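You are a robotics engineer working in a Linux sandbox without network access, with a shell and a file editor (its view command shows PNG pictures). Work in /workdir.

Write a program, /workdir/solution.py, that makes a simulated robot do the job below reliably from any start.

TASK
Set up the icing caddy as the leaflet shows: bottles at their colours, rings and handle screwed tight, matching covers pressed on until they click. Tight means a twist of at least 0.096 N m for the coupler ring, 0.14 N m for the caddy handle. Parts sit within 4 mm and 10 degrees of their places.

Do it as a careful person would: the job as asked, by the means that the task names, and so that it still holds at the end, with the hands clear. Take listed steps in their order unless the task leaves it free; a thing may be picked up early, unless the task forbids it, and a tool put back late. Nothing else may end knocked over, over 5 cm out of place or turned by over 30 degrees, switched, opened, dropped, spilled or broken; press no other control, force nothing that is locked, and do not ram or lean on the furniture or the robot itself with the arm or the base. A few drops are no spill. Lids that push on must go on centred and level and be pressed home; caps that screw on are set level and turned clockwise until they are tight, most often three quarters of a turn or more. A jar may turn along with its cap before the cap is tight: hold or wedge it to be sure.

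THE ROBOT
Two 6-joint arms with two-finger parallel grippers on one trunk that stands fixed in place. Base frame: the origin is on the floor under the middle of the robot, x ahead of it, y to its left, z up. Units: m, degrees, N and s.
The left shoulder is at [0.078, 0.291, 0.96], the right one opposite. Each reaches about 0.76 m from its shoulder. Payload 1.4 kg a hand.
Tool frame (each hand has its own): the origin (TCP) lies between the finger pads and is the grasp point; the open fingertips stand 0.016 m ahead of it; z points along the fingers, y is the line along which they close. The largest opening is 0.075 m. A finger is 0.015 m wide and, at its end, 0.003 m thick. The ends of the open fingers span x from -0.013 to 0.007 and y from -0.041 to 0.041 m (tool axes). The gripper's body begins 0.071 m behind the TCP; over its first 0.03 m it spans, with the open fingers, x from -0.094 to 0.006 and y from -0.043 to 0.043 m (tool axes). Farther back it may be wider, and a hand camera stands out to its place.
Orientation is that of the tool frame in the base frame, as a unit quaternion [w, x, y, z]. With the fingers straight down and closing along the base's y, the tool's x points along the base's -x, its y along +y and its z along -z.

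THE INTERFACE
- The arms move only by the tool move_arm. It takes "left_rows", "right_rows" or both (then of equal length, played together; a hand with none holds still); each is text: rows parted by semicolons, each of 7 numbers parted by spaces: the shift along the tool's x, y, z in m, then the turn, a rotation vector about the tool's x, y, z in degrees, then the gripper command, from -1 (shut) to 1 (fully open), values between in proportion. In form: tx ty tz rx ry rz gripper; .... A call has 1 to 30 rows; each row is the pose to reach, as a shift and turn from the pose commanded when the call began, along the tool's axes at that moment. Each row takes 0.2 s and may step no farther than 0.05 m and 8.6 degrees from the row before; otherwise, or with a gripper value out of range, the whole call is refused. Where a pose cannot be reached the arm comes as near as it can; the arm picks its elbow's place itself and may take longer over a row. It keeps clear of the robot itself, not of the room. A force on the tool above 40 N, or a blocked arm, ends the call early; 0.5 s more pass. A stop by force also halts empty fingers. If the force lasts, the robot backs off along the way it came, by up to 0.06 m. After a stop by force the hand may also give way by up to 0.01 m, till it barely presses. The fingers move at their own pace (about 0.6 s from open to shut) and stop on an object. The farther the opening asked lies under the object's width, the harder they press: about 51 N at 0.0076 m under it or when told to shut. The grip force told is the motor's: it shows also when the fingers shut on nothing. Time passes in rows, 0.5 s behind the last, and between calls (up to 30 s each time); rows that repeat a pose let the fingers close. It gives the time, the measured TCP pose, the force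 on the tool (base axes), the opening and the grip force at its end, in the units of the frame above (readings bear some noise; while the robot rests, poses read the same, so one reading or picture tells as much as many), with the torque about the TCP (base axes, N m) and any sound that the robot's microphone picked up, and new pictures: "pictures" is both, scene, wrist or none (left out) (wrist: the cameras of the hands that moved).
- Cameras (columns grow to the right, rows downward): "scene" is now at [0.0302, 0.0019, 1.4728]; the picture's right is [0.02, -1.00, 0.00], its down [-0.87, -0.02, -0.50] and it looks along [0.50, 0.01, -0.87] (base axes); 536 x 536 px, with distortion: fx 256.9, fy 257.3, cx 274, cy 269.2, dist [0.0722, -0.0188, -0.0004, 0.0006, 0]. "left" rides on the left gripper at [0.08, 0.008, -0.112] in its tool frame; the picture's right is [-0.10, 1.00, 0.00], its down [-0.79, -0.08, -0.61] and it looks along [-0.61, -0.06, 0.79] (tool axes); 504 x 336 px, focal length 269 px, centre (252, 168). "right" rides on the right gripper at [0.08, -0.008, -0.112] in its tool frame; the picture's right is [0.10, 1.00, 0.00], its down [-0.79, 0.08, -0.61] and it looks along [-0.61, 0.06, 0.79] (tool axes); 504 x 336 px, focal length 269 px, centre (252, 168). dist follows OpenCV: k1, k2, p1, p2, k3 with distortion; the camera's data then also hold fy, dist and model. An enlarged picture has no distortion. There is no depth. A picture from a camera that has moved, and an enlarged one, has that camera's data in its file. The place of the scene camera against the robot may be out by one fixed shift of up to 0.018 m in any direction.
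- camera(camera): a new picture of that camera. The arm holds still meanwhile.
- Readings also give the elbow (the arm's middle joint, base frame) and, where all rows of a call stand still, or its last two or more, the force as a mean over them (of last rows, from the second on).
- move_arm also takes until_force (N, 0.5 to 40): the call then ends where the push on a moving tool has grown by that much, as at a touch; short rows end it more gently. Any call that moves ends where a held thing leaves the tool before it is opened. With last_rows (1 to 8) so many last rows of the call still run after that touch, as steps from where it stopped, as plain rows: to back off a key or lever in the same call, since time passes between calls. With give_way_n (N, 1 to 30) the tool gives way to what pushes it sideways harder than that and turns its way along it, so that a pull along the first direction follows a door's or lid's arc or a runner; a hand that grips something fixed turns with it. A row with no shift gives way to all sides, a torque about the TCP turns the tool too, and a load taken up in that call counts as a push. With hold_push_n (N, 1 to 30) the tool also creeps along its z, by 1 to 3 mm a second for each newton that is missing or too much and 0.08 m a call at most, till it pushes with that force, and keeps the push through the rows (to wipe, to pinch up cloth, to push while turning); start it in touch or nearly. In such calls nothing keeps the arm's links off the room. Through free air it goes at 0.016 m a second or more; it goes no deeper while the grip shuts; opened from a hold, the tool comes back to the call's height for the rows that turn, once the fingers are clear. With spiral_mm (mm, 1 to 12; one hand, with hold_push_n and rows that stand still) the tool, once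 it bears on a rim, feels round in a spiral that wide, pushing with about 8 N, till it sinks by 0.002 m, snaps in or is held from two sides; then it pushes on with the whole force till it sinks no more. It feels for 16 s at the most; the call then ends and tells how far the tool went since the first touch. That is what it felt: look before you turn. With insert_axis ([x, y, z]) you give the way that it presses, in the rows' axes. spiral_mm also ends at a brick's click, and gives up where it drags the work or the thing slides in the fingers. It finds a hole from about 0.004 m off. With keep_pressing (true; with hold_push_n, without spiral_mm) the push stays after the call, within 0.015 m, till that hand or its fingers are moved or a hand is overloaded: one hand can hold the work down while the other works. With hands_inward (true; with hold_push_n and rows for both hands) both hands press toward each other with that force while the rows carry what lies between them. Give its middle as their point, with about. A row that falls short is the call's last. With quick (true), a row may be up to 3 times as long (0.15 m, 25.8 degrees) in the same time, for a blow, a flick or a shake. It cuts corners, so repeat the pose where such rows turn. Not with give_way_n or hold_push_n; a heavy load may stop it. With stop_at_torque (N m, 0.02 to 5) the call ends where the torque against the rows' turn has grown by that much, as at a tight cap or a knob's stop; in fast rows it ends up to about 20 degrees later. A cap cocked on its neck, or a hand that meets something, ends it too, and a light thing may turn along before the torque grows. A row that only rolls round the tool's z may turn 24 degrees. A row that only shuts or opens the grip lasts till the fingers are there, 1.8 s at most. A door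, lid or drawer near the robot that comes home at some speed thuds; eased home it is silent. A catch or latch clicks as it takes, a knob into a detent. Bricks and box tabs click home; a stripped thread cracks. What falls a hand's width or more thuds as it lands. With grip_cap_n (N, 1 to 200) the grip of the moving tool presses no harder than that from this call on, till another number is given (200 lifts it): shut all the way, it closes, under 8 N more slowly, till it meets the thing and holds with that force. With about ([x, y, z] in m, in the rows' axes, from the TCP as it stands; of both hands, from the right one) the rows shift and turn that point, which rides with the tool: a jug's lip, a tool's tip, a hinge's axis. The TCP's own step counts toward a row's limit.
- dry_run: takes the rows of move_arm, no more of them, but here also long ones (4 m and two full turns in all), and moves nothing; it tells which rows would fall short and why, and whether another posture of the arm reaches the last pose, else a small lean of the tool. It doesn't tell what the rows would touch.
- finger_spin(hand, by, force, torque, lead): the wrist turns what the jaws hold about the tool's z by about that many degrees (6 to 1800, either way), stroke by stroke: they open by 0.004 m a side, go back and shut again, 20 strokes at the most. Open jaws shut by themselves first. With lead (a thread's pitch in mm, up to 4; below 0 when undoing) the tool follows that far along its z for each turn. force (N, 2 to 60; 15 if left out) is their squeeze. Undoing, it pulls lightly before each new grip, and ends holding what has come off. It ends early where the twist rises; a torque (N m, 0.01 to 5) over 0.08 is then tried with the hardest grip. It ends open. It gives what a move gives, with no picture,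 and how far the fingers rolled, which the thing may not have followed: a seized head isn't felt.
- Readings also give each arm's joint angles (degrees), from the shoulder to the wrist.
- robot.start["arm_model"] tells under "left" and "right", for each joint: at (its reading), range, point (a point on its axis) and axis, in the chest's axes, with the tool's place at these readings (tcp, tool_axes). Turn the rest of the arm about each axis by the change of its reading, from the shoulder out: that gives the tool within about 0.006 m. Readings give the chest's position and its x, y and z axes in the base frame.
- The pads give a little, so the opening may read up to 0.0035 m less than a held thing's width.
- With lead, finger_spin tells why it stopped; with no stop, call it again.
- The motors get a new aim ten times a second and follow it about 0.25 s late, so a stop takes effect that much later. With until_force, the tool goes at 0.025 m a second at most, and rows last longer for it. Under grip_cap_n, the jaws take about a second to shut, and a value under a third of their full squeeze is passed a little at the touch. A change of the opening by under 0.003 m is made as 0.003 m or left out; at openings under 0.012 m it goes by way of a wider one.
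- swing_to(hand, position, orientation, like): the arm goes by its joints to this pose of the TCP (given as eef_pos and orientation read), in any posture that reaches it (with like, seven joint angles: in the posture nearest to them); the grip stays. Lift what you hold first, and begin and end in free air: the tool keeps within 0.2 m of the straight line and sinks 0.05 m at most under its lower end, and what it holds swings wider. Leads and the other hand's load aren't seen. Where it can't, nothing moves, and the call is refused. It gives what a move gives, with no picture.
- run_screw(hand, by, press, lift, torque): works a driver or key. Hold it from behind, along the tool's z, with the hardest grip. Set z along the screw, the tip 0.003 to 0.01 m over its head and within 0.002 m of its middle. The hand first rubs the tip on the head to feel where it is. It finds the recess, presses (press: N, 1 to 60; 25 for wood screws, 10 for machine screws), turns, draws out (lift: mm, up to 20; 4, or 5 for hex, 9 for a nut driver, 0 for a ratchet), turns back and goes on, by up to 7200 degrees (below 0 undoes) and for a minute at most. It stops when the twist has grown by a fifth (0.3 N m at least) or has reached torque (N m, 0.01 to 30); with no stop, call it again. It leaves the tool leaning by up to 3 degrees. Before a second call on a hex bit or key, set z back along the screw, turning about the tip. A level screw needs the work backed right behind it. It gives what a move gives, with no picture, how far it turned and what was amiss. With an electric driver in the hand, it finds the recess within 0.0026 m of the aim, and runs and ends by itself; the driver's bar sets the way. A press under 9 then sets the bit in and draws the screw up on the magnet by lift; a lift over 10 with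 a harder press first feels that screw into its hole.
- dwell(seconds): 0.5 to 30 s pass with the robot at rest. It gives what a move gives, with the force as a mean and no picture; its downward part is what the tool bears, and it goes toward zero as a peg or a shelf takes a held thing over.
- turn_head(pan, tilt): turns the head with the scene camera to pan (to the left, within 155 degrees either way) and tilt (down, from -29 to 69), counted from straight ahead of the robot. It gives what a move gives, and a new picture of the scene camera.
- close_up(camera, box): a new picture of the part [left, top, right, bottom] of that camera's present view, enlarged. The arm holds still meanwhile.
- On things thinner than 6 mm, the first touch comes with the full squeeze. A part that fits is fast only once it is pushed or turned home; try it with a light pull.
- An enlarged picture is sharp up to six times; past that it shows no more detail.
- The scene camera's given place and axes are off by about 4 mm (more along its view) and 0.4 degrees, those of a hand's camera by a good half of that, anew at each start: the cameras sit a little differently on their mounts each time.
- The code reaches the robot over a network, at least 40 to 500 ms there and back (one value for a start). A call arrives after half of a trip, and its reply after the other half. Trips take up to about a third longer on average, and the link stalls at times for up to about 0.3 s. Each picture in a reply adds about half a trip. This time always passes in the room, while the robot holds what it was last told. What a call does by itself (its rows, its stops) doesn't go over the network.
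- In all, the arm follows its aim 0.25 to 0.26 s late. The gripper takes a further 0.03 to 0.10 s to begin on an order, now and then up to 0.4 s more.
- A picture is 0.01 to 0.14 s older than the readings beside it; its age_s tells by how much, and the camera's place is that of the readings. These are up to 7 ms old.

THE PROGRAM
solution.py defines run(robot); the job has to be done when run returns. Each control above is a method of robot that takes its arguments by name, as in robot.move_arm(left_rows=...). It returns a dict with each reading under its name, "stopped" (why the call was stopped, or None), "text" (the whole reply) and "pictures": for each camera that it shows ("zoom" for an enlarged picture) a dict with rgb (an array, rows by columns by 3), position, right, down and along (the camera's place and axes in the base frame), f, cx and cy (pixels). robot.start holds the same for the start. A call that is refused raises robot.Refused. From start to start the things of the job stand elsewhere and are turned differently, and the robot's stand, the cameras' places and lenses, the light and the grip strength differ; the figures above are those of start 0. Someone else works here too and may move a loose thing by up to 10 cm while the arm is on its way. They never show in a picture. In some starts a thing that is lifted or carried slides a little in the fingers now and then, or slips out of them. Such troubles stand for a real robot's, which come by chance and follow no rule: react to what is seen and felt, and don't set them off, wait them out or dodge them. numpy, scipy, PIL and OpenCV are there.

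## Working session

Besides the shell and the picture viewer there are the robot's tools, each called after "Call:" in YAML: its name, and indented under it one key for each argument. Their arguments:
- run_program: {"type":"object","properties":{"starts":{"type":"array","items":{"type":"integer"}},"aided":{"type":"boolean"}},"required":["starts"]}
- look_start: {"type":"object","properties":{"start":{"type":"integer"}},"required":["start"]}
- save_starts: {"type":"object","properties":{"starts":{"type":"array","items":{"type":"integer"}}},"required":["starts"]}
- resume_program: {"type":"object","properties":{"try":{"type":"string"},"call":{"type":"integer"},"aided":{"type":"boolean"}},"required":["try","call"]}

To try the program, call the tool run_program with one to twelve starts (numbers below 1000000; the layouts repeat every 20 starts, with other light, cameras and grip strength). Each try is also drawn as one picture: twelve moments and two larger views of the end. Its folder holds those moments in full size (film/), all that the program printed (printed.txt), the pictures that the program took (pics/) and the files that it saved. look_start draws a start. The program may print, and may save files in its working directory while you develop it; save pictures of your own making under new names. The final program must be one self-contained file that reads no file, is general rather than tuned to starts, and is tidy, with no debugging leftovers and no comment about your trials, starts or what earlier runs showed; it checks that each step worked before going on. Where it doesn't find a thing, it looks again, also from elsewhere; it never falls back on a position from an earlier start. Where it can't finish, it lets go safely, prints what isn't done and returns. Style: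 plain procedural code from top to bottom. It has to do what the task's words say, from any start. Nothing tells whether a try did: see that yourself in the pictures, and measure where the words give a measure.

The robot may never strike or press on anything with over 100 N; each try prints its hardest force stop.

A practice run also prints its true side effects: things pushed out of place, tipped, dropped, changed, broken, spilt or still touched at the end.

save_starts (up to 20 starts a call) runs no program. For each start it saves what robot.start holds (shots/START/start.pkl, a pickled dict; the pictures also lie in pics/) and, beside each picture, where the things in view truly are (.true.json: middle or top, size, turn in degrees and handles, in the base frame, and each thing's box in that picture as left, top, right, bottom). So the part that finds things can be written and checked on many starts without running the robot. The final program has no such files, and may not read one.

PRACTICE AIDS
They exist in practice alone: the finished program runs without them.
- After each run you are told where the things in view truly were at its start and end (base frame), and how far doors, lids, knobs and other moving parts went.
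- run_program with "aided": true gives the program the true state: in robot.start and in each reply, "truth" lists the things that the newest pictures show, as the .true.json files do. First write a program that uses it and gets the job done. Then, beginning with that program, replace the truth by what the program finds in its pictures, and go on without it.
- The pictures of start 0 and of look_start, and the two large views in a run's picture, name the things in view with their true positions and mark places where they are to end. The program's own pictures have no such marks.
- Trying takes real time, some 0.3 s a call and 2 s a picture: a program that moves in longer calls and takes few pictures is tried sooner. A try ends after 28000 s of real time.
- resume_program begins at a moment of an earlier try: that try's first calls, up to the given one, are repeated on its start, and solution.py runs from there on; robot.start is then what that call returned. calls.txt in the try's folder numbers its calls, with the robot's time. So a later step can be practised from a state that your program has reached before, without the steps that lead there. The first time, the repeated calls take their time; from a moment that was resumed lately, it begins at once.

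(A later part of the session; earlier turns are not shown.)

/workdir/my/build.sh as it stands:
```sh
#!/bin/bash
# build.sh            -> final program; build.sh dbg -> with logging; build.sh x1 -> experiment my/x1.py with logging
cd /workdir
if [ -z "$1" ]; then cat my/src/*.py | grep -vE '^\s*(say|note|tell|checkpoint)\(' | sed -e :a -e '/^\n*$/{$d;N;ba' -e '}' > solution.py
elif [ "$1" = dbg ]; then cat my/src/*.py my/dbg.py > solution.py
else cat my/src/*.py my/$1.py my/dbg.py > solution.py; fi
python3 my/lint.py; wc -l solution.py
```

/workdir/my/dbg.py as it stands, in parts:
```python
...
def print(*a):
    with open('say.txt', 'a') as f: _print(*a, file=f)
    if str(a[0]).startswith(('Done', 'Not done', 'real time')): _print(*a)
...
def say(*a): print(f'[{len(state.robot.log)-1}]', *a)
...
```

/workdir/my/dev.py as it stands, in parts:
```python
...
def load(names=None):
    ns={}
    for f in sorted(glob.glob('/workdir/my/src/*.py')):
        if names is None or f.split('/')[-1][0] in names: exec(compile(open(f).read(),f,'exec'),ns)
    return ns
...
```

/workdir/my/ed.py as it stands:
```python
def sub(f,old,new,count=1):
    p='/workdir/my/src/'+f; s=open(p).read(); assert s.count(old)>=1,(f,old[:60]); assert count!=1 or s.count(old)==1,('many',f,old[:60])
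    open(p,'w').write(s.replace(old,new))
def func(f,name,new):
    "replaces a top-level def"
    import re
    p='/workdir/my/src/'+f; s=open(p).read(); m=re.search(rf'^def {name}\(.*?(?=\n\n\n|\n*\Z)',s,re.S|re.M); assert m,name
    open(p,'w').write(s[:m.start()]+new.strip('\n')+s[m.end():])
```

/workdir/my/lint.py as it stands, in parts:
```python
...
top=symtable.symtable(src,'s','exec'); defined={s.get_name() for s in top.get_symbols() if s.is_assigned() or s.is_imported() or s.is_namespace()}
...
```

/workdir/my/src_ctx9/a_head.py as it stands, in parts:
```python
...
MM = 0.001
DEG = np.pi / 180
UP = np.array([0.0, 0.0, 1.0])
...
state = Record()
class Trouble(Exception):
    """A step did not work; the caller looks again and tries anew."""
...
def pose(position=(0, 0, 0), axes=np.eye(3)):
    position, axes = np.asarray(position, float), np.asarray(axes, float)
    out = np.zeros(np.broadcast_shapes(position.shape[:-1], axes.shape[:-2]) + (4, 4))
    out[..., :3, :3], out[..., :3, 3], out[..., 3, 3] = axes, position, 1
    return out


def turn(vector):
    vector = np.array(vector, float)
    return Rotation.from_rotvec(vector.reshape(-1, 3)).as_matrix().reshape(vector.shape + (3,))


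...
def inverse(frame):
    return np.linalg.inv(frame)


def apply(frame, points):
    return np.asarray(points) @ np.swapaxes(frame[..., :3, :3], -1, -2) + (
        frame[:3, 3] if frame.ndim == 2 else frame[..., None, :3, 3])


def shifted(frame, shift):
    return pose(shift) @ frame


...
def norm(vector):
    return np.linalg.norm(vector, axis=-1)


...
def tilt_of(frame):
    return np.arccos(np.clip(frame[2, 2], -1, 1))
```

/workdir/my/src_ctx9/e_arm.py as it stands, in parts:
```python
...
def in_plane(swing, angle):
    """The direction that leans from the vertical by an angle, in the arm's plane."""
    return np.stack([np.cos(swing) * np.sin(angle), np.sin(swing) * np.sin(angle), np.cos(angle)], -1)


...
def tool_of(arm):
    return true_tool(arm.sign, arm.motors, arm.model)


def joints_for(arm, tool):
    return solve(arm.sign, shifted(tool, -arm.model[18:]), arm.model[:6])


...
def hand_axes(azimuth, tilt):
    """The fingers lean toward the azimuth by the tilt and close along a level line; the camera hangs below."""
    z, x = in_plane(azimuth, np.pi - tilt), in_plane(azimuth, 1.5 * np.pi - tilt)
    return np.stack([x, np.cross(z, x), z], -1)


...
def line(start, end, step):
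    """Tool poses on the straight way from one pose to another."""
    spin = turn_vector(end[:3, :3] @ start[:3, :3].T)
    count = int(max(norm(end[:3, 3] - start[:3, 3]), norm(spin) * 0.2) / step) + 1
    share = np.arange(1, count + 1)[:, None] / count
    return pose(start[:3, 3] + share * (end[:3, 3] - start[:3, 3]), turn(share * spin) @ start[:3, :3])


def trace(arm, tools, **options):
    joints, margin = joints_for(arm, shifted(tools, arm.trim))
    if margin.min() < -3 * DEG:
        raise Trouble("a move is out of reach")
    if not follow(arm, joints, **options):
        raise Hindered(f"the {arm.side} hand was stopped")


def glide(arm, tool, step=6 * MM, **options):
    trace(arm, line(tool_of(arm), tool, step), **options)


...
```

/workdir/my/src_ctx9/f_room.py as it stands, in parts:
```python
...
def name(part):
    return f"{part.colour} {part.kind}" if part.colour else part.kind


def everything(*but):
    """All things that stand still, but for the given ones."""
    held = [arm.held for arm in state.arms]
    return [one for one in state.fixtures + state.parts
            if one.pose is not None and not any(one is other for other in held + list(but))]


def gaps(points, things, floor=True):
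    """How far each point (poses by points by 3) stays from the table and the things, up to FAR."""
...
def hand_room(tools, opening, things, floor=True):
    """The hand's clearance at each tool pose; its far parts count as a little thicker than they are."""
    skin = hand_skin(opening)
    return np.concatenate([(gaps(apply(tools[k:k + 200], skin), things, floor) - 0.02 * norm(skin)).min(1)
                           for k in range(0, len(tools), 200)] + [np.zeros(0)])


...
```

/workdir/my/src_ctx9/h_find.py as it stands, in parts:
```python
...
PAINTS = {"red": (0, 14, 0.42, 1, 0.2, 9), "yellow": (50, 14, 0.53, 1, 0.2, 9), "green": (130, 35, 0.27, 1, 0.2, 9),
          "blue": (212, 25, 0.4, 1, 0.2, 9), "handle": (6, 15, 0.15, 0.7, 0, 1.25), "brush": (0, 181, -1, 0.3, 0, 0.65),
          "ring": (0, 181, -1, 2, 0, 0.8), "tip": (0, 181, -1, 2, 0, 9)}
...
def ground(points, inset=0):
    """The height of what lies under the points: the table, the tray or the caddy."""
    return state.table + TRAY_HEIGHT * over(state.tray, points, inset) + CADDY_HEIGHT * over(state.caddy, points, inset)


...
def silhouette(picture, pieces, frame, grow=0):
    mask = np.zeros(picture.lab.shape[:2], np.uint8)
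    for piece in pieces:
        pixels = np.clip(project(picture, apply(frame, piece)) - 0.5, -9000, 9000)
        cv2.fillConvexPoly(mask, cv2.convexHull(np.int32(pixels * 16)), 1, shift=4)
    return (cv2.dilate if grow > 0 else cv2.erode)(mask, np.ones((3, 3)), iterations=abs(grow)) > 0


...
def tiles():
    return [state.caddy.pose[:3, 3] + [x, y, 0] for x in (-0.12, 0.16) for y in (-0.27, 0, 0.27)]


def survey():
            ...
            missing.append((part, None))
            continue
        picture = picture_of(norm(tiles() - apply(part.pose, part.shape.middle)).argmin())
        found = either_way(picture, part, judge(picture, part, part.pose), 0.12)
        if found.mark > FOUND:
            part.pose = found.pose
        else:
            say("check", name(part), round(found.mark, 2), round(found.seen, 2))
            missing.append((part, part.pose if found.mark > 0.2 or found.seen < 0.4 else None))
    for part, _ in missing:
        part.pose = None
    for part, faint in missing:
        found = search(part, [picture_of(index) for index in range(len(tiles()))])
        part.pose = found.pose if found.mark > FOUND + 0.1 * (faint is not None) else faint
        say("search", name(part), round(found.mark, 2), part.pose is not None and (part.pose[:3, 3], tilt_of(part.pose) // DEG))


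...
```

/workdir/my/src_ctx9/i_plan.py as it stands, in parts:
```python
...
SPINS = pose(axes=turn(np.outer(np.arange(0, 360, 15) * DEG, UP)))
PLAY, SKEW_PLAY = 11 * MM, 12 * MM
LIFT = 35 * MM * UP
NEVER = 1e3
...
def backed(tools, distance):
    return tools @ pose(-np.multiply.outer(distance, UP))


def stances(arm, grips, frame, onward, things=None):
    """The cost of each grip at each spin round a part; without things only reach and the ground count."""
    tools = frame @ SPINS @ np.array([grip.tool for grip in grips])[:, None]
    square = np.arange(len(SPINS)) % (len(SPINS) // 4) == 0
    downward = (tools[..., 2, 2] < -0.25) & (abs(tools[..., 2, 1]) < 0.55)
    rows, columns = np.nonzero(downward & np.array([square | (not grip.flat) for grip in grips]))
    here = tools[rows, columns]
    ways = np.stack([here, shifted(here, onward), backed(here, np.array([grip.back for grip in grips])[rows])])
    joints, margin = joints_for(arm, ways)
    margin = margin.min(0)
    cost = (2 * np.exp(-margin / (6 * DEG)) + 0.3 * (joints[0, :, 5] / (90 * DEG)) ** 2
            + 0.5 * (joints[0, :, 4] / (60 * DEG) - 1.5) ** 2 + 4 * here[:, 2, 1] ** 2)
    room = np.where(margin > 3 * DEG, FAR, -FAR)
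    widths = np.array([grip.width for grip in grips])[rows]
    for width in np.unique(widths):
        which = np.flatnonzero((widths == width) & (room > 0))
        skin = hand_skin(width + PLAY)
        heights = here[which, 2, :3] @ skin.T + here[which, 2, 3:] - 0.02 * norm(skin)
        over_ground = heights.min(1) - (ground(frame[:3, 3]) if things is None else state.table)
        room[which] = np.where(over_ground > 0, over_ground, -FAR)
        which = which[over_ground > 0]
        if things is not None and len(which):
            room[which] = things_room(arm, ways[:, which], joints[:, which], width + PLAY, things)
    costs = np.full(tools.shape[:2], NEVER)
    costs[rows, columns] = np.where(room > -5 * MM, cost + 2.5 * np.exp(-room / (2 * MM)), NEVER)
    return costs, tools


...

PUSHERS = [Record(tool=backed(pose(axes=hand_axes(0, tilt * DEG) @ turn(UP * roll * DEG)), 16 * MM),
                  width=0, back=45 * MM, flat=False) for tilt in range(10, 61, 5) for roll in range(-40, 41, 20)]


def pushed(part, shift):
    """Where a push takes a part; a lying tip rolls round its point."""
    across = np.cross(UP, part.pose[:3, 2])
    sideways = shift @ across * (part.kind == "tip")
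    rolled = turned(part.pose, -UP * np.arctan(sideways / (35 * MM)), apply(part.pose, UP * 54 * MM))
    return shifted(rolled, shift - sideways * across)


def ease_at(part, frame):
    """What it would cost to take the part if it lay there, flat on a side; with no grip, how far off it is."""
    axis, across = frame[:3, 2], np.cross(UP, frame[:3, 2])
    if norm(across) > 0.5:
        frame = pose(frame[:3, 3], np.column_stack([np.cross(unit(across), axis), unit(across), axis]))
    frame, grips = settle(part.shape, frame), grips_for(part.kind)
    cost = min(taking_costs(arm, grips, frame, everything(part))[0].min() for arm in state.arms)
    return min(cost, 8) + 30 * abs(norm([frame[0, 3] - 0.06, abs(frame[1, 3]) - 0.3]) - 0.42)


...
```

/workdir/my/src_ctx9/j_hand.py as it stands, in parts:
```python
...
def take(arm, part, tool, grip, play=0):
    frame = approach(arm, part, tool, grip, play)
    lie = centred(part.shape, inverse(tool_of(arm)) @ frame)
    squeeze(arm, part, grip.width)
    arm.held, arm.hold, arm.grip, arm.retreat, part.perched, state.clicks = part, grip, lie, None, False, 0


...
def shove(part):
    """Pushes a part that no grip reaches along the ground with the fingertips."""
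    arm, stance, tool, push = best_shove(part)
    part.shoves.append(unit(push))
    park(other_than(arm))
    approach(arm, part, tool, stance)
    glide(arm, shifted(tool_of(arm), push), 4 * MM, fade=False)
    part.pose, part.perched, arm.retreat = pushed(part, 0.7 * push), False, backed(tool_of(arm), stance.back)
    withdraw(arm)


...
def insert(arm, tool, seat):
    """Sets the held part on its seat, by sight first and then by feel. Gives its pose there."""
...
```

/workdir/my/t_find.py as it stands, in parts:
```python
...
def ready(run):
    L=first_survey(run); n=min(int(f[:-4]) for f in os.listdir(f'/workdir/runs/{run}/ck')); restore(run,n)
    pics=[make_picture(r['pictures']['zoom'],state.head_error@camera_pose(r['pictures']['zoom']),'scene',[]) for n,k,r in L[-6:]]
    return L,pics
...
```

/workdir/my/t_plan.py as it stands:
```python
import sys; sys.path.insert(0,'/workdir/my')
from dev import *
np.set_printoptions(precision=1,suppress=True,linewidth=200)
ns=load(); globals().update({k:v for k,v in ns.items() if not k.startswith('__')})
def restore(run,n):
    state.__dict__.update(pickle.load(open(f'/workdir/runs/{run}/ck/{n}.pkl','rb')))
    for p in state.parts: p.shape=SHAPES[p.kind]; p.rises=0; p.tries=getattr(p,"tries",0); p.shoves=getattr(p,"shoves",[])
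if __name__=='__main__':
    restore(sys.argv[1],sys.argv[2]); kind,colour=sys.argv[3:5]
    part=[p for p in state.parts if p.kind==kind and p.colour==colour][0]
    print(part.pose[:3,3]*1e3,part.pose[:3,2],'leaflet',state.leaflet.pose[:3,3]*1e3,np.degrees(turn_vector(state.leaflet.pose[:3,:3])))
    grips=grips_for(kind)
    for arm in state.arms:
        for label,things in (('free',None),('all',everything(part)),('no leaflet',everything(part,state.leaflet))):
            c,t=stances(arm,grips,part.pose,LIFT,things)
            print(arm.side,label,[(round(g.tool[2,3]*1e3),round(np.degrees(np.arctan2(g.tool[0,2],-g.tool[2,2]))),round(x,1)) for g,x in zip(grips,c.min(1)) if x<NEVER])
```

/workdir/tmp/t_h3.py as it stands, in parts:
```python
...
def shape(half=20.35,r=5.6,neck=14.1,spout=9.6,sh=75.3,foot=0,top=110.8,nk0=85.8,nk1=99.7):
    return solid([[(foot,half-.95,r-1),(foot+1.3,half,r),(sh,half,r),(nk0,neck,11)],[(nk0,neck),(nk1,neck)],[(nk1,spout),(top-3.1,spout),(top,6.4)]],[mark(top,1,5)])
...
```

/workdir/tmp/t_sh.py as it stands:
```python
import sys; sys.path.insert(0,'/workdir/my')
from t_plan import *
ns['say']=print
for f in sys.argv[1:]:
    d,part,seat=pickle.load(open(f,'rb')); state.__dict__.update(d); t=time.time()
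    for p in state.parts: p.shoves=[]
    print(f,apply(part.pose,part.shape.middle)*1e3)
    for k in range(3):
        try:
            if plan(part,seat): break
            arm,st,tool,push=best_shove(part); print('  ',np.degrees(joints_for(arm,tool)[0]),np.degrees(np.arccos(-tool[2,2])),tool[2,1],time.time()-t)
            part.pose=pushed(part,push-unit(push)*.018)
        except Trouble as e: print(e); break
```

View /workdir/runs/031_start35/film/11_2737s.png

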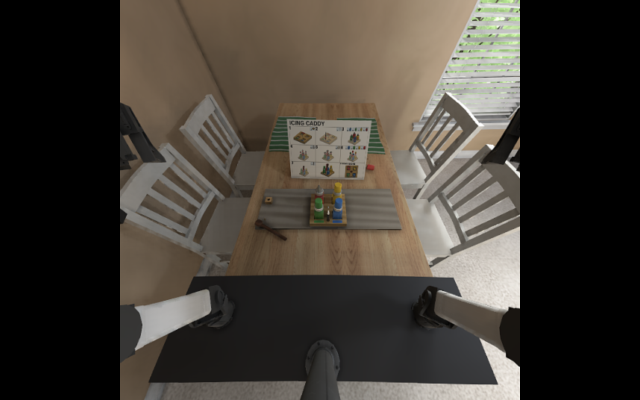

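```bash
cd /workdir && cat my/ed.py && python3 - <<'E'
import sys; sys.path.insert(0,'my')
from ed import *
sub('h_find','"handle": (6, 15, 0.15, 0.7, 0, 1.25)','"handle": (11, 17, 0.15, 0.7, 0, 1.25)')
sub('i_plan','''    downward = (tools[..., 2, 2] < -0.25) & (abs(tools[..., 2, 1]) < 0.55)
''','''    downward = (tools[..., 2, 2] < -0.25) & ((abs(tools[..., 2, 1]) < 0.55) | (grips[0].width <= 0))
''')
sub('i_plan','''PUSHERS = [Record(tool=backed(pose(axes=hand_axes(0, tilt * DEG) @ turn(UP * roll * DEG)), 16 * MM),
                  width=0, back=45 * MM, flat=False) for tilt in range(10, 61, 5) for roll in range(-40, 41, 20)]
''','''# Stances for pushing, round the fingertips. A hand that is rolled far to reach farther keeps its fingers together.
PUSHERS = [Record(tool=backed(pose(axes=hand_axes(0, tilt * DEG) @ turn(UP * roll * DEG)), 16 * MM),
                  width=-10 * MM * (abs(roll) > 20), back=45 * MM, flat=False)
           for tilt in range(10, 71, 5) for roll in range(-60, 61, 20)]
''')
func('i_plan','best_shove','''def pushes(part, start, way, run_up):
    """Pushes of several lengths from the start: each one's cost, arm, stance, tool pose and shift."""
    things, worst = everything(part), 0
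    for length in np.array([25, 50, 75]) * MM:
        end = pushed(part, way * length)
        on_table = (abs((inverse(state.tray.pose) @ end)[:2, 3]) < [0.3, 0.35]).all()
        if not on_table or gaps(apply(end[None], part.shape.skin) + UP * 3 * MM, things, floor=False).min() < 0:
            return
        push = way * (length + run_up)
        rated = [stances(arm, PUSHERS, start, push, things) for arm in state.arms]
        worst, tools = np.maximum(worst, [costs for costs, _ in rated]), rated[0][1]
        for side, index, spin in zip(*np.nonzero(worst < NEVER)):
            way_in = backed(tools[index, spin], np.array([0, 15, 30]) * MM)
            if hand_room(way_in, PUSHERS[index].width + 20 * MM, [part], floor=False).min() < 3 * MM:
                worst[side, index, spin] = NEVER
        if worst.min() >= NEVER:
            return
        side, index, spin = np.unravel_index(worst.argmin(), worst.shape)
        yield worst.min() + ease_at(part, end), state.arms[side], PUSHERS[index], tools[index, spin], push


def best_shove(part):
    """The arm, the hand's stance and the push that bring a part to where it is easier to take."""
    skin, middle, options = apply(part.pose, part.shape.skin), apply(part.pose, part.shape.middle), []
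    low = ground(middle) + np.clip(middle[2] - ground(middle), 12 * MM, 18 * MM)
    for way in in_plane(np.arange(0, 360, 30) * DEG, np.full(12, np.pi / 2)):
        # A part that could roll off is best pushed lengthwise; a bottle crosswise, so that it falls on a side.
        crosswise = abs(way @ np.cross(UP, part.pose[:3, 2])) * {"bottle": -1, "tip": 0}.get(part.kind, 1)
        extra = 2 * crosswise + 2 * sum(way @ earlier > 0.8 for earlier in part.shoves)
        # Where the fingers cannot get behind the part, they rake over its top.
        for height, run_up, risk in ((low, 18 * MM, 0), (skin[:, 2].max() - 2 * MM, 18 * MM, 2)):
            start = pose(np.r_[middle[:2], height] + way * (((skin - middle) @ way).min() - run_up))
            options += [(cost + extra + risk, *rest) for cost, *rest in pushes(part, start, way, run_up)]
    if not options:
        raise Trouble(f"neither a grip nor a push reaches the {name(part)}")
    say("SHOVE", name(part), [(round(o[0], 1), o[1].side, (o[4] / MM).round()[:2].tolist(), round(o[3][2, 3] / MM)) for o in sorted(options, key=lambda o: o[0])[:4]])
    return min(options, key=lambda option: option[0])[1:]
''')
E
my/build.sh dbg; python3 tmp/t_sh.py tmp/fail_start35_cover_4.pkl; ls tmp/fail_*
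```

```text
def sub(f,old,new,count=1):
    p='/workdir/my/src/'+f; s=open(p).read(); assert s.count(old)>=1,(f,old[:60]); assert count!=1 or s.count(old)==1,('many',f,old[:60])
    open(p,'w').write(s.replace(old,new))
def func(f,name,new):
    "replaces a top-level def"
    import re
    p='/workdir/my/src/'+f; s=open(p).read(); m=re.search(rf'^def {name}\(.*?(?=\n\n\n|\n*\Z)',s,re.S|re.M); assert m,name
    open(p,'w').write(s[:m.start()]+new.strip('\n')+s[m.end():])
undefined experiment in run
2088 solution.py
tmp/fail_start35_cover_4.pkl [ 771.6 -273.3  768.8]
neither a grip nor a push reaches the red cover
tmp/fail_17_cover_yellow.pkl
tmp/fail_1_tip_blue.pkl
tmp/fail_29_tip_blue.pkl
tmp/fail_29_tip_green.pkl
tmp/fail_4_tip_blue.pkl
tmp/fail_start34_bottle_3.pkl
tmp/fail_start35_cover_4.pklTraceback (most recent call last):
  File "<stdin>", line 3, in <module>
  File "/workdir/my/ed.py", line 2, in sub
    p='/workdir/my/src/'+f; s=open(p).read(); assert s.count(old)>=1,(f,old[:60]); assert count!=1 or s.count(old)==1,('many',f,old[:60])
                              ~~~~^^^
FileNotFoundError: [Errno 2] No such file or directory: '/workdir/my/src/h_find'
```

```bash
cd /workdir && sed -i "s#'/workdir/my/src/'+f#'/workdir/my/src/'+f.removesuffix('.py')+'.py'#" my/ed.py && python3 - <<'E'
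import sys; sys.path.insert(0,'my')
from ed import *
sub('h_find','"handle": (6, 15, 0.15, 0.7, 0, 1.25)','"handle": (11, 17, 0.15, 0.7, 0, 1.25)')
sub('i_plan','''    downward = (tools[..., 2, 2] < -0.25) & (abs(tools[..., 2, 1]) < 0.55)
''','''    widths = np.array([grip.width for grip in grips])
    downward = (tools[..., 2, 2] < -0.25) & ((abs(tools[..., 2, 1]) < 0.55) | (widths[:, None] <= 0))
''')
sub('i_plan','''    widths = np.array([grip.width for grip in grips])[rows]
    for width in np.unique(widths):
        which = np.flatnonzero((widths == width) & (room > 0))
''','''    for width in np.unique(widths):
        which = np.flatnonzero((widths[rows] == width) & (room > 0))
''')
sub('i_plan','''PUSHERS = [Record(tool=backed(pose(axes=hand_axes(0, tilt * DEG) @ turn(UP * roll * DEG)), 16 * MM),
                  width=0, back=45 * MM, flat=False) for tilt in range(10, 61, 5) for roll in range(-40, 41, 20)]
''','''# Stances for pushing, round the fingertips. A hand that is rolled far, to reach farther, keeps its fingers together.
PUSHERS = [Record(tool=backed(pose(axes=hand_axes(0, tilt * DEG) @ turn(UP * roll * DEG)), 16 * MM),
                  width=-10 * MM * (abs(roll) > 20), back=45 * MM, flat=False)
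           for tilt in range(10, 71, 5) for roll in range(-60, 61, 20)]
''')
func('i_plan','best_shove','''def pushes(part, start, way):
    """Pushes of several lengths from the start: each one's cost, arm, stance, tool pose and shift."""
    things, worst = everything(part), 0
    for length in np.array([25, 50, 75]) * MM:
        end = pushed(part, way * length)
        on_table = (abs((inverse(state.tray.pose) @ end)[:2, 3]) < [0.3, 0.35]).all()
        if not on_table or gaps(apply(end[None], part.shape.skin) + UP * 3 * MM, things, floor=False).min() < 0:
            return
        push = way * (length + RUN_UP)
        rated = [stances(arm, PUSHERS, start, push, things) for arm in state.arms]
        worst, tools = np.maximum(worst, [costs for costs, _ in rated]), rated[0][1]
        for side, index, spin in zip(*np.nonzero(worst < NEVER)):
            way_in = backed(tools[index, spin], np.array([0, 15, 30]) * MM)
            if hand_room(way_in, PUSHERS[index].width + 20 * MM, [part], floor=False).min() < 2 * MM:
                worst[side, index, spin] = NEVER
        if worst.min() >= NEVER:
            return
        side, index, spin = np.unravel_index(worst.argmin(), worst.shape)
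        yield worst.min() + ease_at(part, end), state.arms[side], PUSHERS[index], tools[index, spin], push


def best_shove(part):
    """The arm, the hand's stance and the push that bring a part to where it is easier to take."""
    skin, middle, options = apply(part.pose, part.shape.skin), apply(part.pose, part.shape.middle), []
    low = ground(middle) + np.clip(middle[2] - ground(middle), 12 * MM, 18 * MM)
    for way in in_plane(np.arange(0, 360, 30) * DEG, np.full(12, np.pi / 2)):
        # A part that could roll off is best pushed lengthwise; a bottle crosswise, so that it falls on a side.
        crosswise = abs(way @ np.cross(UP, part.pose[:3, 2])) * {"bottle": -1, "tip": 0}.get(part.kind, 1)
        extra = 2 * crosswise + 2 * sum(way @ earlier > 0.8 for earlier in part.shoves)
        # Where the fingers cannot get behind the part, they rake over its top.
        for height, risk in ((low, 0), (skin[:, 2].max() - 2 * MM, 2)):
            start = pose(np.r_[middle[:2], height] + way * (((skin - middle) @ way).min() - RUN_UP))
            options += [(cost + extra + risk, *rest) for cost, *rest in pushes(part, start, way)]
    if not options:
        raise Trouble(f"neither a grip nor a push reaches the {name(part)}")
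    say("SHOVE", name(part), [(round(o[0], 1), o[1].side, (o[4] / MM).round()[:2].tolist(), round(o[3][2, 3] / MM)) for o in sorted(options, key=lambda o: o[0])[:4]])
    return min(options, key=lambda option: option[0])[1:]
''')
sub('i_plan','PLAY, SKEW_PLAY = 11 * MM, 12 * MM','PLAY, SKEW_PLAY, RUN_UP = 11 * MM, 12 * MM, 18 * MM')
E
my/build.sh dbg; python3 tmp/t_sh.py tmp/fail_start35_cover_4.pkl
```

```text
undefined experiment in run
2095 solution.py
tmp/fail_start35_cover_4.pkl [ 771.6 -273.3  768.8]
SHOVE red cover [(np.float64(19.7), 'right', [0.0, 43.0], 778), (np.float64(20.2), 'right', [22.0, 37.0], 778), (np.float64(20.7), 'right', [0.0, 43.0], 792), (np.float64(20.8), 'right', [-21.0, 37.0], 777)]
   [ -2.5  79.9  37.5   8.8  75.8 -50.2] 54.99999999999999 -0.5265407845183633 2.3217179775238037
SHOVE red cover [(np.float64(20.4), 'right', [0.0, 43.0], 777), (np.float64(20.8), 'right', [22.0, 37.0], 777), (np.float64(21.4), 'right', [-21.0, 37.0], 777), (np.float64(21.5), 'right', [0.0, 43.0], 792)]
   [-6.7 84.4 34.6  2.9 71.3 48.7] 59.999999999999986 0.7499999999999999 4.525367021560669
SHOVE red cover [(np.float64(22.2), 'right', [0.0, 43.0], 791), (np.float64(22.8), 'right', [22.0, 37.0], 791), (np.float64(22.8), 'right', [0.0, 68.0], 791), (np.float64(23.9), 'right', [37.0, 21.0], 791)]
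   [ 0.3 75.  48.8 -3.8 90.2 40.1] 59.999999999999986 0.5566703992264194 6.5869457721710205
```

```bash
cd /workdir && cat > tmp/t_rk.py <<'E'
import sys; sys.path.insert(0,'/workdir/my')
from t_plan import *
d,part,seat=pickle.load(open(sys.argv[1],'rb')); state.__dict__.update(d); arm=state.arms[1]; print(np.degrees(arm.model[:6]),arm.model[18:]*1e3)
skin, middle=apply(part.pose, part.shape.skin), apply(part.pose, part.shape.middle); way=np.array([-1.,0,0]); things=everything(part)
for run_up in (18,12,6,0):
  start = pose(np.r_[middle[:2], skin[:,2].max()-.002] + way * (((skin - middle) @ way).min() - run_up*MM)); print('run_up',run_up,start[:3,3]*1e3)
  tools=start@SPINS@np.array([g.tool for g in PUSHERS])[:,None]; q,m=joints_for(arm,tools)
  c0=stances(arm,PUSHERS,start,way*.043,None)[0]; c1=stances(arm,PUSHERS,start,way*.043,things)[0]
  for i,k in zip(*np.nonzero(m>3*DEG)):
    if c0[i,k]<NEVER: print('  ',i//7*5+10,i%7*20-60,k*15,np.degrees(m[i,k]).round(),c0[i,k].round(1),c1[i,k].round(1),(hand_room(backed(tools[i,k],np.array([0,15,30])*MM),PUSHERS[i].width+.02,[part],False).min()*1e3).round(1))
E
python3 tmp/t_rk.py tmp/fail_start35_cover_4.pkl | head -90
```

```text
[-0.8 -0.7  0.8 -0.7 -0.7  1.8] [-5.4  4.7 -1.7]
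run_up 18 [ 808.3 -273.3  782.6]
   65 -60 15 5.0 3.5 1000.0 0.7
   65 60 345 5.0 3.5 1000.0 -0.0
   70 -60 0 6.0 3.7 1000.0 -3.2
   70 -60 15 10.0 3.4 1000.0 -2.5
   70 -60 30 5.0 4.0 4.0 0.2
   70 60 0 8.0 3.5 1000.0 -3.2
   70 60 345 9.0 3.4 1000.0 -3.0
run_up 12 [ 802.3 -273.3  782.6]
   65 -60 0 5.0 3.5 1000.0 -2.0
   65 -60 15 9.0 3.1 1000.0 -1.5
   65 -60 30 4.0 3.9 3.9 0.1
   65 60 0 6.0 3.3 3.4 -2.0
   65 60 345 8.0 3.2 1000.0 -2.0
   70 -60 0 9.0 3.3 1000.0 -4.5
   70 -60 15 12.0 3.2 1000.0 -3.6
   70 -60 30 8.0 3.6 3.6 -2.4
   70 60 0 10.0 3.3 1000.0 -4.5
   70 60 330 6.0 3.9 1000.0 -4.1
   70 60 345 12.0 3.3 4.3 -4.3
run_up 6 [ 796.3 -273.3  782.6]
   60 -60 15 6.0 3.1 1000.0 -1.9
   60 60 0 3.0 3.6 3.6 -2.8
   60 60 345 6.0 3.2 4.2 -2.8
   65 -60 0 8.0 3.1 1000.0 -3.9
   65 -60 15 11.0 2.9 1000.0 -3.7
   65 -60 30 8.0 3.4 3.4 -2.3
   65 60 0 9.0 3.0 3.1 -4.1
   65 60 330 5.0 3.7 1000.0 -3.4
   65 60 345 11.0 3.0 1000.0 -4.1
   70 -60 0 12.0 3.2 1000.0 -5.8
   70 -60 15 14.0 3.1 1000.0 -5.4
   70 -60 30 11.0 3.4 3.4 -4.5
   70 60 0 13.0 3.1 1000.0 -5.8
   70 60 15 3.0 4.1 1000.0 -5.8
   70 60 330 9.0 3.6 1000.0 -5.5
   70 60 345 14.0 3.2 1000.0 -5.6
run_up 0 [ 790.3 -273.3  782.6]
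   60 -60 0 5.0 3.2 1000.0 -5.1
   60 -60 15 9.0 2.9 1000.0 -4.4
   60 -60 30 5.0 3.4 3.4 -3.2
   60 -40 15 5.0 2.2 1000.0 -5.1
   60 40 0 4.0 2.4 3.8 -4.9
   60 40 345 5.0 2.3 1000.0 -5.3
   60 60 0 7.0 3.0 3.0 -5.4
   60 60 345 9.0 2.9 4.8 -5.3
   65 -60 0 11.0 2.9 1000.0 -6.0
   65 -60 15 14.0 2.9 1000.0 -5.7
   65 -60 30 10.0 3.1 3.1 -4.5
   65 60 0 12.0 2.9 2.9 -6.3
   65 60 330 9.0 3.3 1000.0 -5.6
   65 60 345 13.0 2.9 1000.0 -6.2
   70 -60 0 14.0 3.1 1000.0 -7.2
   70 -60 15 16.0 3.1 4.5 -7.2
   70 -60 30 13.0 3.3 3.3 -6.2
   70 -60 345 3.0 4.1 1000.0 -7.1
   70 60 0 15.0 3.1 1000.0 -7.1
   70 60 15 7.0 3.5 1000.0 -7.2
   70 60 330 12.0 3.4 1000.0 -6.9
   70 60 345 16.0 3.1 1000.0 -7.0
```

```bash
cd /workdir && python3 - <<'E'
import sys; sys.path.insert(0,'my')
from ed import *
sub('i_plan','PLAY, SKEW_PLAY, RUN_UP = 11 * MM, 12 * MM, 18 * MM','PLAY, SKEW_PLAY = 11 * MM, 12 * MM')
sub('i_plan','def pushes(part, start, way):','def pushes(part, start, way, run_up):')
sub('i_plan','push = way * (length + RUN_UP)','push = way * length + run_up')
sub('i_plan','''        for height, risk in ((low, 0), (skin[:, 2].max() - 2 * MM, 2)):
            start = pose(np.r_[middle[:2], height] + way * (((skin - middle) @ way).min() - RUN_UP))
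            options += [(cost + extra + risk, *rest) for cost, *rest in pushes(part, start, way)]
''','''        for height, run_up, risk in ((low, way * 18 * MM, 0), (skin[:, 2].max() - 5 * MM, (way * 8 - UP * 9) * MM, 2)):
            start = pose(np.r_[middle[:2], height] + way * ((skin - middle) @ way).min() - run_up)
            options += [(cost + extra + risk, *rest) for cost, *rest in pushes(part, start, way, run_up)]
''')
sub('i_plan','''    return min(cost, 8) + 30 * abs(norm([frame[0, 3] - 0.06, abs(frame[1, 3]) - 0.3]) - 0.42)''',
'''    from_shoulder = norm([frame[0, 3] - 0.06, abs(frame[1, 3]) - 0.3])
    return min(cost, 8) + np.interp(from_shoulder, [0.2, 0.42, 0.62, 0.82], [6, 0, 6, 36])''')
sub('j_hand','''    glide(arm, shifted(tool_of(arm), push), 4 * MM, fade=False)
''','''    sunk = shifted(tool_of(arm), UP * push[2])
    trace(arm, np.vstack([line(tool_of(arm), sunk, 2 * MM), line(sunk, shifted(tool_of(arm), push), 4 * MM)]), fade=False)
''')
sub('j_hand','pushed(part, 0.7 * push)','pushed(part, push * [0.7, 0.7, 0])')
E
my/build.sh dbg; sed -i 's/part.pose=pushed(part,push-unit(push)\*.018)/part.pose=pushed(part,push*[.5,.5,0])/' tmp/t_sh.py; python3 tmp/t_sh.py tmp/fail_start35_cover_4.pkl tmp/fail_1_tip_blue.pkl tmp/fail_start34_bottle_3.pkl tmp/fail_17_cover_yellow.pkl | sed 's/np.float64//g'
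```

```text
undefined experiment in run
2097 solution.py
tmp/fail_start35_cover_4.pkl [ 771.6 -273.3  768.8]
SHOVE red cover [((15.5), 'right', [-83.0, 0.0], 795), ((18.5), 'right', [-72.0, -42.0], 795), ((19.4), 'right', [-58.0, 0.0], 795), ((20.7), 'right', [-42.0, -72.0], 797)]
   [-1.6 81.8 40.2 -7.  88.6 59.3] 65.0 0.7848855672213958 3.041128396987915
PLAN red cover right 90 11.3 2 [  5.  74.  44.  12. 104.  10.] [ -2.  35. 102.  37.  89.  -2.]
tmp/fail_1_tip_blue.pkl [658.8 -33.3 768.9]
SHOVE tip [((9.7), 'right', [-29.0, -50.0], 803), ((9.8), 'right', [-17.0, -29.0], 802), ((10.4), 'right', [-0.0, -43.0], 783), ((11.3), 'right', [-0.0, -33.0], 802)]
   [ 25.9  77.4  31.1  26.5  87.1 -22.9] 45.000000000000014 -0.24184476264797528 15.334240913391113
PLAN tip right 150 14.4 2 [23. 69. 50. 17. 91. -4.] [ 59.  71.  46.  24.  70. -24.]
tmp/fail_start34_bottle_3.pkl [277.2 131.3 784.4]
SHOVE blue bottle [((-0.8), 'right', [47.0, -81.0], 790), ((-0.4), 'right', [-0.0, -93.0], 791), ((-0.1), 'right', [34.0, -59.0], 790), ((0.0), 'right', [-0.0, -68.0], 791)]
   [ 66.4  47.4  84.4  20.4  78.5 -20.7] 29.999999999999993 0.0 65.56462407112122
SHOVE blue bottle [((-0.9), 'right', [-0.0, -68.0], 791), ((-0.8), 'right', [-0.0, -43.0], 791), ((-0.7), 'right', [22.0, -37.0], 790), ((-0.4), 'right', [-47.0, -81.0], 790)]
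   [ 61.1  50.5  75.7  34.3  85.3 -13.1] 20.00000000000001 0.0 142.3983416557312
PLAN blue bottle left 110 17.6 2 [  51.   41.   96.   64.   75. -108.] [ 39.  22. 126.  17.  74. -49.]
tmp/fail_17_cover_yellow.pkl [695.5 -36.6 780.2]
SHOVE yellow cover [((13.5), 'right', [-72.0, -42.0], 809), ((14.3), 'right', [-42.0, -72.0], 810), ((16.7), 'right', [-58.0, 0.0], 809), ((17.1), 'right', [-50.0, -29.0], 809)]
   [ 27.3  80.2  32.2  13.2 100.  -32.9] 54.99999999999999 -0.5265407845183633 8.757814407348633
PLAN yellow cover right -90 10.7 2 [ 25.  74.  36.  31. 106.  17.] [ 13.  29. 117.  38.  91. -17.]
```

```bash
cd /workdir && python3 - <<'E'
import sys; sys.path.insert(0,'my')
from ed import *
sub('i_plan','(way * 8 - UP * 9) * MM, 2)):','(way * 8 - UP * 9) * MM, 6)):')
sub('h_find','''            missing.append((part, part.pose if found.mark > 0.2 or found.seen < 0.4 else None))''','''            faint = found.mark > 0.2 or found.support > 0.55 or found.seen < 0.4
            missing.append((part, part.pose if faint else None))''')
E
my/build.sh dbg; grep -nE "handle|CHECKPOINT" runs/031_start23/say.txt | head -24 | cut -c1-140; ls runs | grep -E "^03[01]" | tr '\n' ' '; time python3 my/t_find.py handle $(ls runs | grep -E "^03[01]")
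```

```text
undefined experiment in run
2098 solution.py
10:[15] search handle 0.53 (array([0.43, 0.28, 0.77]), np.float64(0.0))
20:=== CHECKPOINT 71 brush None t 215
37:=== CHECKPOINT 98 bottle yellow t 279
46:=== CHECKPOINT 126 bottle yellow t 346
65:=== CHECKPOINT 160 bottle red t 422
82:=== CHECKPOINT 185 bottle blue t 480
99:=== CHECKPOINT 214 bottle green t 552
101:[220] check handle 0.3 0.91
102:[228] search handle 0.29 (array([0.43, 0.28, 0.77]), np.float64(0.0))
110:=== CHECKPOINT 246 bottle green t 618
112:[252] check handle 0.2 0.91
113:[260] search handle 0.22 False
129:=== CHECKPOINT 280 tip red t 691
143:[294] search handle 0.34 False
165:=== CHECKPOINT 317 tip yellow t 801
167:[330] search handle 0.33 False
183:=== CHECKPOINT 353 tip green t 879
185:[366] search handle 0.33 False
201:=== CHECKPOINT 387 tip blue t 954
203:[400] search handle 0.36 False
219:=== CHECKPOINT 418 ring red t 1014
221:[431] search handle 0.37 False
239:=== CHECKPOINT 455 ring red t 1090
361:=== CHECKPOINT 591 ring yellow t 1318
030_start1 030_start11 030_start13 030_start16 030_start17 030_start19 030_start26 030_start27 030_start29 030_start34 030_start4 030_start5 031_start1 031_start16 031_start17 031_start22 031_start23 031_start28 031_start32 031_start34 031_start35 031_start38 031_start4 031_start5 Traceback (most recent call last):
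  File "/workdir/my/t_find.py", line 28, in <module>
    mid=apply(inverse(W),apply(f.pose,p.shape.middle)); t=min((t for t in T if t['name'].endswith(p.kind)),key=lambda t:norm(mid-t['centre']))
                                                          ~~~^^^^^^^^^^^^^^^^^^^^^^^^^^^^^^^^^^^^^^^^^^^^^^^^^^^^^^^^^^^^^^^^^^^^^^^^^^^^^^^^^
ValueError: min() iterable argument is empty

real	0m7.578s
user	0m7.296s
sys	0m0.382s
```

```bash
cd /workdir && sed -i "s/t=min((t for t in T if t\['name'\].endswith(p.kind)),key=lambda t:norm(mid-t\['centre'\]))/t=min((t for t in T if t['name'].endswith(p.kind)),key=lambda t:norm(mid-t['centre']),default=dict(centre=mid,tilt=np.degrees(tilt_of(f.pose))))/" my/t_find.py; time python3 my/t_find.py handle $(ls runs | grep -E "^03[01]"); for r in $(ls runs | grep -E "^03[01]"); do echo -n "$r $(grep -m1 'search handle' runs/$r/say.txt | cut -d' ' -f4); "; done; python3 tmp/t_h.py 031_start23 214 220 246 252
```

```text
030_start1 0.64/0
030_start11 0.69/0
030_start13 0.69/0
030_start16 0.49/91
030_start17 0.66/0
030_start19 0.64/0
030_start26 0.65/0
030_start27 0.48/92
030_start29 0.44/82
030_start34 0.63/0
030_start4 0.59/81
030_start5 0.55/94
031_start1 0.64/0
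031_start16 0.47/91
031_start17 0.66/0
031_start22 0.58/82
031_start23 0.64/0
031_start28 0.57/79
031_start32 0.65/0
031_start34 0.63/0
031_start35 0.48/80
031_start38 0.60/86
031_start4 0.59/81
031_start5 0.55/93
030_start1 0.55; 030_start11 0.69; 030_start13 0.69; 030_start16 0.55; 030_start17 0.45; 030_start19 0.58; 030_start26 0.66; 030_start27 0.6; 030_start29 0.59; 030_start34 0.68; 030_start4 0.61; 030_start5 0.54; 031_start1 0.56; 031_start16 0.56; 031_start17 0.47; 031_start22 0.59; 031_start23 0.53; 031_start28 0.58; 031_start32 0.56; 031_start34 0.68; 031_start35 0.59; 031_start38 0.54; 031_start4 0.62; 031_start5 0.56; 220 mark 0.6583496975802213 support 0.6583496975802213 body 0.9526881720430107 halo 0.0 [432.5 277.4 774.6] peg [432.5 279.8 774.6] 0.24158110426301588 white [94.1 89.9 82.9]
  body hsv [[19.56, 22.09, 25.34], [0.28, 0.39, 0.45], [0.41, 0.48, 0.72]] halo [[33.48, 37.5, 158.44], [0.02, 0.08, 0.31], [0.81, 1.0, 1.37]]
252 mark 0.0 support 0.0 body nan halo nan [432.5 277.4 774.6] peg [432.5 279.8 774.6] 0.23679424431407392 white [94.1 89.9 82.9]
real	4m40.303s
user	4m35.910s
sys	0m2.115s
/workdir/tmp/t_h.py:10: RuntimeWarning: Mean of empty slice.
  print(n,'mark',f.mark,'support',f.support,'body',mask[body].mean(),'halo',mask[halo].mean(),f.pose[:3,3]*1e3,'peg',state.peg.pose[:3,3]*1e3,np.degrees(tilt_of(f.pose)),'white',state.white['scene']*255)
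numpy/_core/_methods.py:144: RuntimeWarning: invalid value encountered in scalar divide
  ret = ret.dtype.type(ret / rcount)
Traceback (most recent call last):
  File "/workdir/tmp/t_h.py", line 11, in <module>
    print('  body hsv',np.percentile((hsv[body]+[30,0,0])%360-[30,0,0],[10,50,90],axis=0).T.round(2).tolist(),'halo',np.percentile(hsv[halo],[10,50,90],axis=0).T.round(2).tolist())
                       ~~~~~~~~~~~~~^^^^^^^^^^^^^^^^^^^^^^^^^^^^^^^^^^^^^^^^^^^^^^^^^^^^^
IndexError: index -1 is out of bounds for axis 0 with size 0
```

```bash
cd /workdir && cat > tmp/t_h2.py <<'E'
import sys; sys.path.insert(0,'/workdir/my')
from t_find import *
import glob
out={}
for run in sorted(os.path.basename(r) for r in glob.glob('/workdir/runs/027*')+glob.glob('/workdir/runs/03[01]*')):
    L,pics=ready(run); part=[p for p in state.parts if p.kind=='handle'][0]
    if part.pose is None: print(run,'none'); continue
    pic=pics[norm(tiles()-apply(part.pose,part.shape.middle)).argmin()]; sh=part.shape
    body=silhouette(pic,sh.pieces[:1],part.pose); halo=silhouette(pic,sh.pieces,part.pose,7)&~silhouette(pic,sh.pieces,part.pose,3)
    hsv=cv2.cvtColor(pic.rgb/state.white['scene'],cv2.COLOR_RGB2HSV); hsv=(hsv+[60,0,0])%[360,9,99]-[60,0,0]
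    out[run]=(hsv[body],hsv[halo],hsv[::6,::6].reshape(-1,3))
    f=lambda a:' '.join('/'.join(f'{v:.0f}' for v in c) for c in (np.percentile(a,[15,50,85],axis=0)*[1,100,100]).T)
    print(run[:3],run[9:].rjust(2),round(np.degrees(tilt_of(part.pose))),'body',f(hsv[body]),'| halo',f(hsv[halo]))
pickle.dump(out,open('/workdir/tmp/hsv.pkl','wb'))
E
python3 tmp/t_h2.py
```

```text
027  0 81 body 4/13/18 20/28/35 48/55/59 | halo 27/30/228 5/26/32 49/69/92
027 10 93 body 8/16/21 23/31/39 42/53/60 | halo 25/31/231 3/26/32 61/78/104
027 12 0 body 16/21/24 27/39/45 34/46/65 | halo 32/34/42 3/13/29 66/104/145
027 14 0 body 16/19/22 31/38/44 41/47/65 | halo 10/29/31 3/9/31 75/88/119Traceback (most recent call last):
  File "/workdir/tmp/t_h2.py", line 6, in <module>
    L,pics=ready(run); part=[p for p in state.parts if p.kind=='handle'][0]
           ~~~~~^^^^^
  File "/workdir/my/t_find.py", line 15, in ready
    L=first_survey(run); n=min(int(f[:-4]) for f in os.listdir(f'/workdir/runs/{run}/ck')); restore(run,n)
                                                    ~~~~~~~~~~^^^^^^^^^^^^^^^^^^^^^^^^^^^
FileNotFoundError: [Errno 2] No such file or directory: '/workdir/runs/027_start15/ck'
```

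```bash
cd /workdir && sed -i "s#    L,pics=ready(run); part#    if not os.path.exists(f'/workdir/runs/{run}/ck'): continue\n    L,pics=ready(run); part#" tmp/t_h2.py && python3 tmp/t_h2.py | tail -n +5
```

```text
027 18 89 body 7/19/216 13/22/38 43/56/155 | halo 30/33/218 22/27/34 60/93/162
027  2 82 body 16/19/23 28/34/38 50/56/64 | halo 31/33/48 6/27/31 52/81/105
027  3 0 body 15/20/24 23/36/41 32/42/61 | halo 32/34/41 3/12/29 63/98/137
027  6 0 body 12/17/20 28/36/40 42/48/66 | halo 27/31/255 3/6/28 80/99/132
027  7 91 body -13/16/218 11/21/35 48/59/85 | halo 27/31/217 6/28/31 72/90/110
027  8 79 body 13/18/23 28/34/40 43/50/58 | halo 29/33/41 4/27/37 54/65/102
027  9 82 body 6/16/20 22/31/37 49/56/62 | halo 25/31/229 5/27/32 56/77/99
030  1 0 body 16/21/24 28/39/45 36/46/71 | halo 32/36/193 1/6/30 68/101/137
030 11 0 body 16/18/21 30/37/42 37/43/61 | halo 27/31/246 1/9/30 75/97/125
030 13 0 body 17/19/21 29/36/39 42/47/68 | halo 30/34/241 2/5/27 79/106/140
030 16 91 body -9/14/247 11/21/36 50/58/62 | halo 27/30/36 8/29/32 53/72/88
030 17 0 body 17/22/27 29/39/46 35/48/73 | halo 32/36/89 2/10/29 73/108/140
030 19 0 body 17/21/24 30/41/48 35/44/64 | halo 28/33/64 1/10/30 69/88/126
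030 26 0 body 15/18/21 30/38/42 41/47/69 | halo 28/32/246 3/6/27 77/94/128
030 27 92 body -18/14/218 13/24/40 44/56/79 | halo 26/30/225 6/28/32 70/85/110
030 29 84 body -2/11/18 17/26/34 50/57/64 | halo 13/29/240 4/25/30 59/80/101
030 34 0 body 16/19/22 33/43/48 42/48/63 | halo -3/29/256 2/6/31 77/93/117
030  4 81 body 13/18/23 26/31/37 45/53/62 | halo 29/32/36 8/25/33 54/78/114
030  5 94 body 0/16/218 12/22/35 44/55/86 | halo 28/31/223 3/24/30 60/74/94
031  1 0 body 16/20/25 27/38/45 36/46/72 | halo 33/37/181 1/6/30 67/100/136
031 16 91 body -9/14/255 11/20/36 50/59/62 | halo 27/30/36 7/28/32 52/72/87
031 17 0 body 17/22/27 30/40/46 34/48/72 | halo 32/36/87 2/10/29 72/108/141
031 22 82 body 11/17/21 24/30/35 48/55/60 | halo 29/31/34 8/26/30 48/77/100
031 23 0 body 16/21/25 25/37/43 37/45/65 | halo 34/37/131 2/8/31 71/95/132
031 28 79 body 9/15/21 23/29/34 45/52/59 | halo 29/32/42 3/26/32 56/67/102
031 32 0 body 16/20/24 26/38/45 35/47/67 | halo 30/33/38 3/13/28 66/104/145
031 34 0 body 17/19/22 33/43/48 42/48/63 | halo -3/29/256 2/7/31 77/93/117
031 35 80 body 13/18/22 29/36/41 47/56/64 | halo 25/29/34 7/24/34 56/80/118
031 38 87 body -0/17/216 13/21/36 43/56/144 | halo 29/33/216 22/26/33 60/96/172
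031  4 81 body 13/18/22 25/32/37 46/53/63 | halo 29/32/36 9/25/34 54/77/113
031  5 93 body -1/16/218 13/22/34 44/55/85 | halo 27/31/221 3/25/30 61/74/94
```

```bash
cd /workdir && python3 - <<'E'
import pickle,numpy as np
D=pickle.load(open('tmp/hsv.pkl','rb'))
for top in (21,23,24,25,26,28):
  for vmax in (1.25,0.85):
    m=lambda a:((a[:,0]>-9)&(a[:,0]<top)&(a[:,1]>.15)&(a[:,1]<.7)&(a[:,2]<vmax)).mean()
    s=np.array([min(m(b)/.6,1)*(1-m(h)) for b,h,_ in D.values()])
    print(top,vmax,np.sort(s)[:6].round(2),s.mean().round(2),'clutter',np.mean([m(a) for _,_,a in D.values()]).round(3))
E
```

```text
21 1.25 [0.68 0.71 0.77 0.78 0.8  0.82] 0.93 clutter 0.021
21 0.85 [0.68 0.7  0.77 0.78 0.8  0.82] 0.93 clutter 0.014
23 1.25 [0.85 0.87 0.88 0.97 0.97 0.99] 0.99 clutter 0.026
23 0.85 [0.85 0.87 0.88 0.97 0.97 0.98] 0.99 clutter 0.017
24 1.25 [0.87 0.89 0.91 0.97 0.98 0.99] 0.99 clutter 0.03
24 0.85 [0.87 0.9  0.91 0.97 0.98 0.99] 0.99 clutter 0.019
25 1.25 [0.89 0.91 0.95 0.95 0.95 0.97] 0.99 clutter 0.035
25 0.85 [0.89 0.92 0.95 0.96 0.96 0.98] 0.99 clutter 0.02
26 1.25 [0.87 0.9  0.91 0.92 0.93 0.97] 0.98 clutter 0.043
26 0.85 [0.88 0.93 0.93 0.93 0.97 0.97] 0.99 clutter 0.022
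28 1.25 [0.76 0.78 0.78 0.81 0.84 0.85] 0.94 clutter 0.074
28 0.85 [0.83 0.83 0.85 0.86 0.86 0.92] 0.96 clutter 0.028
```

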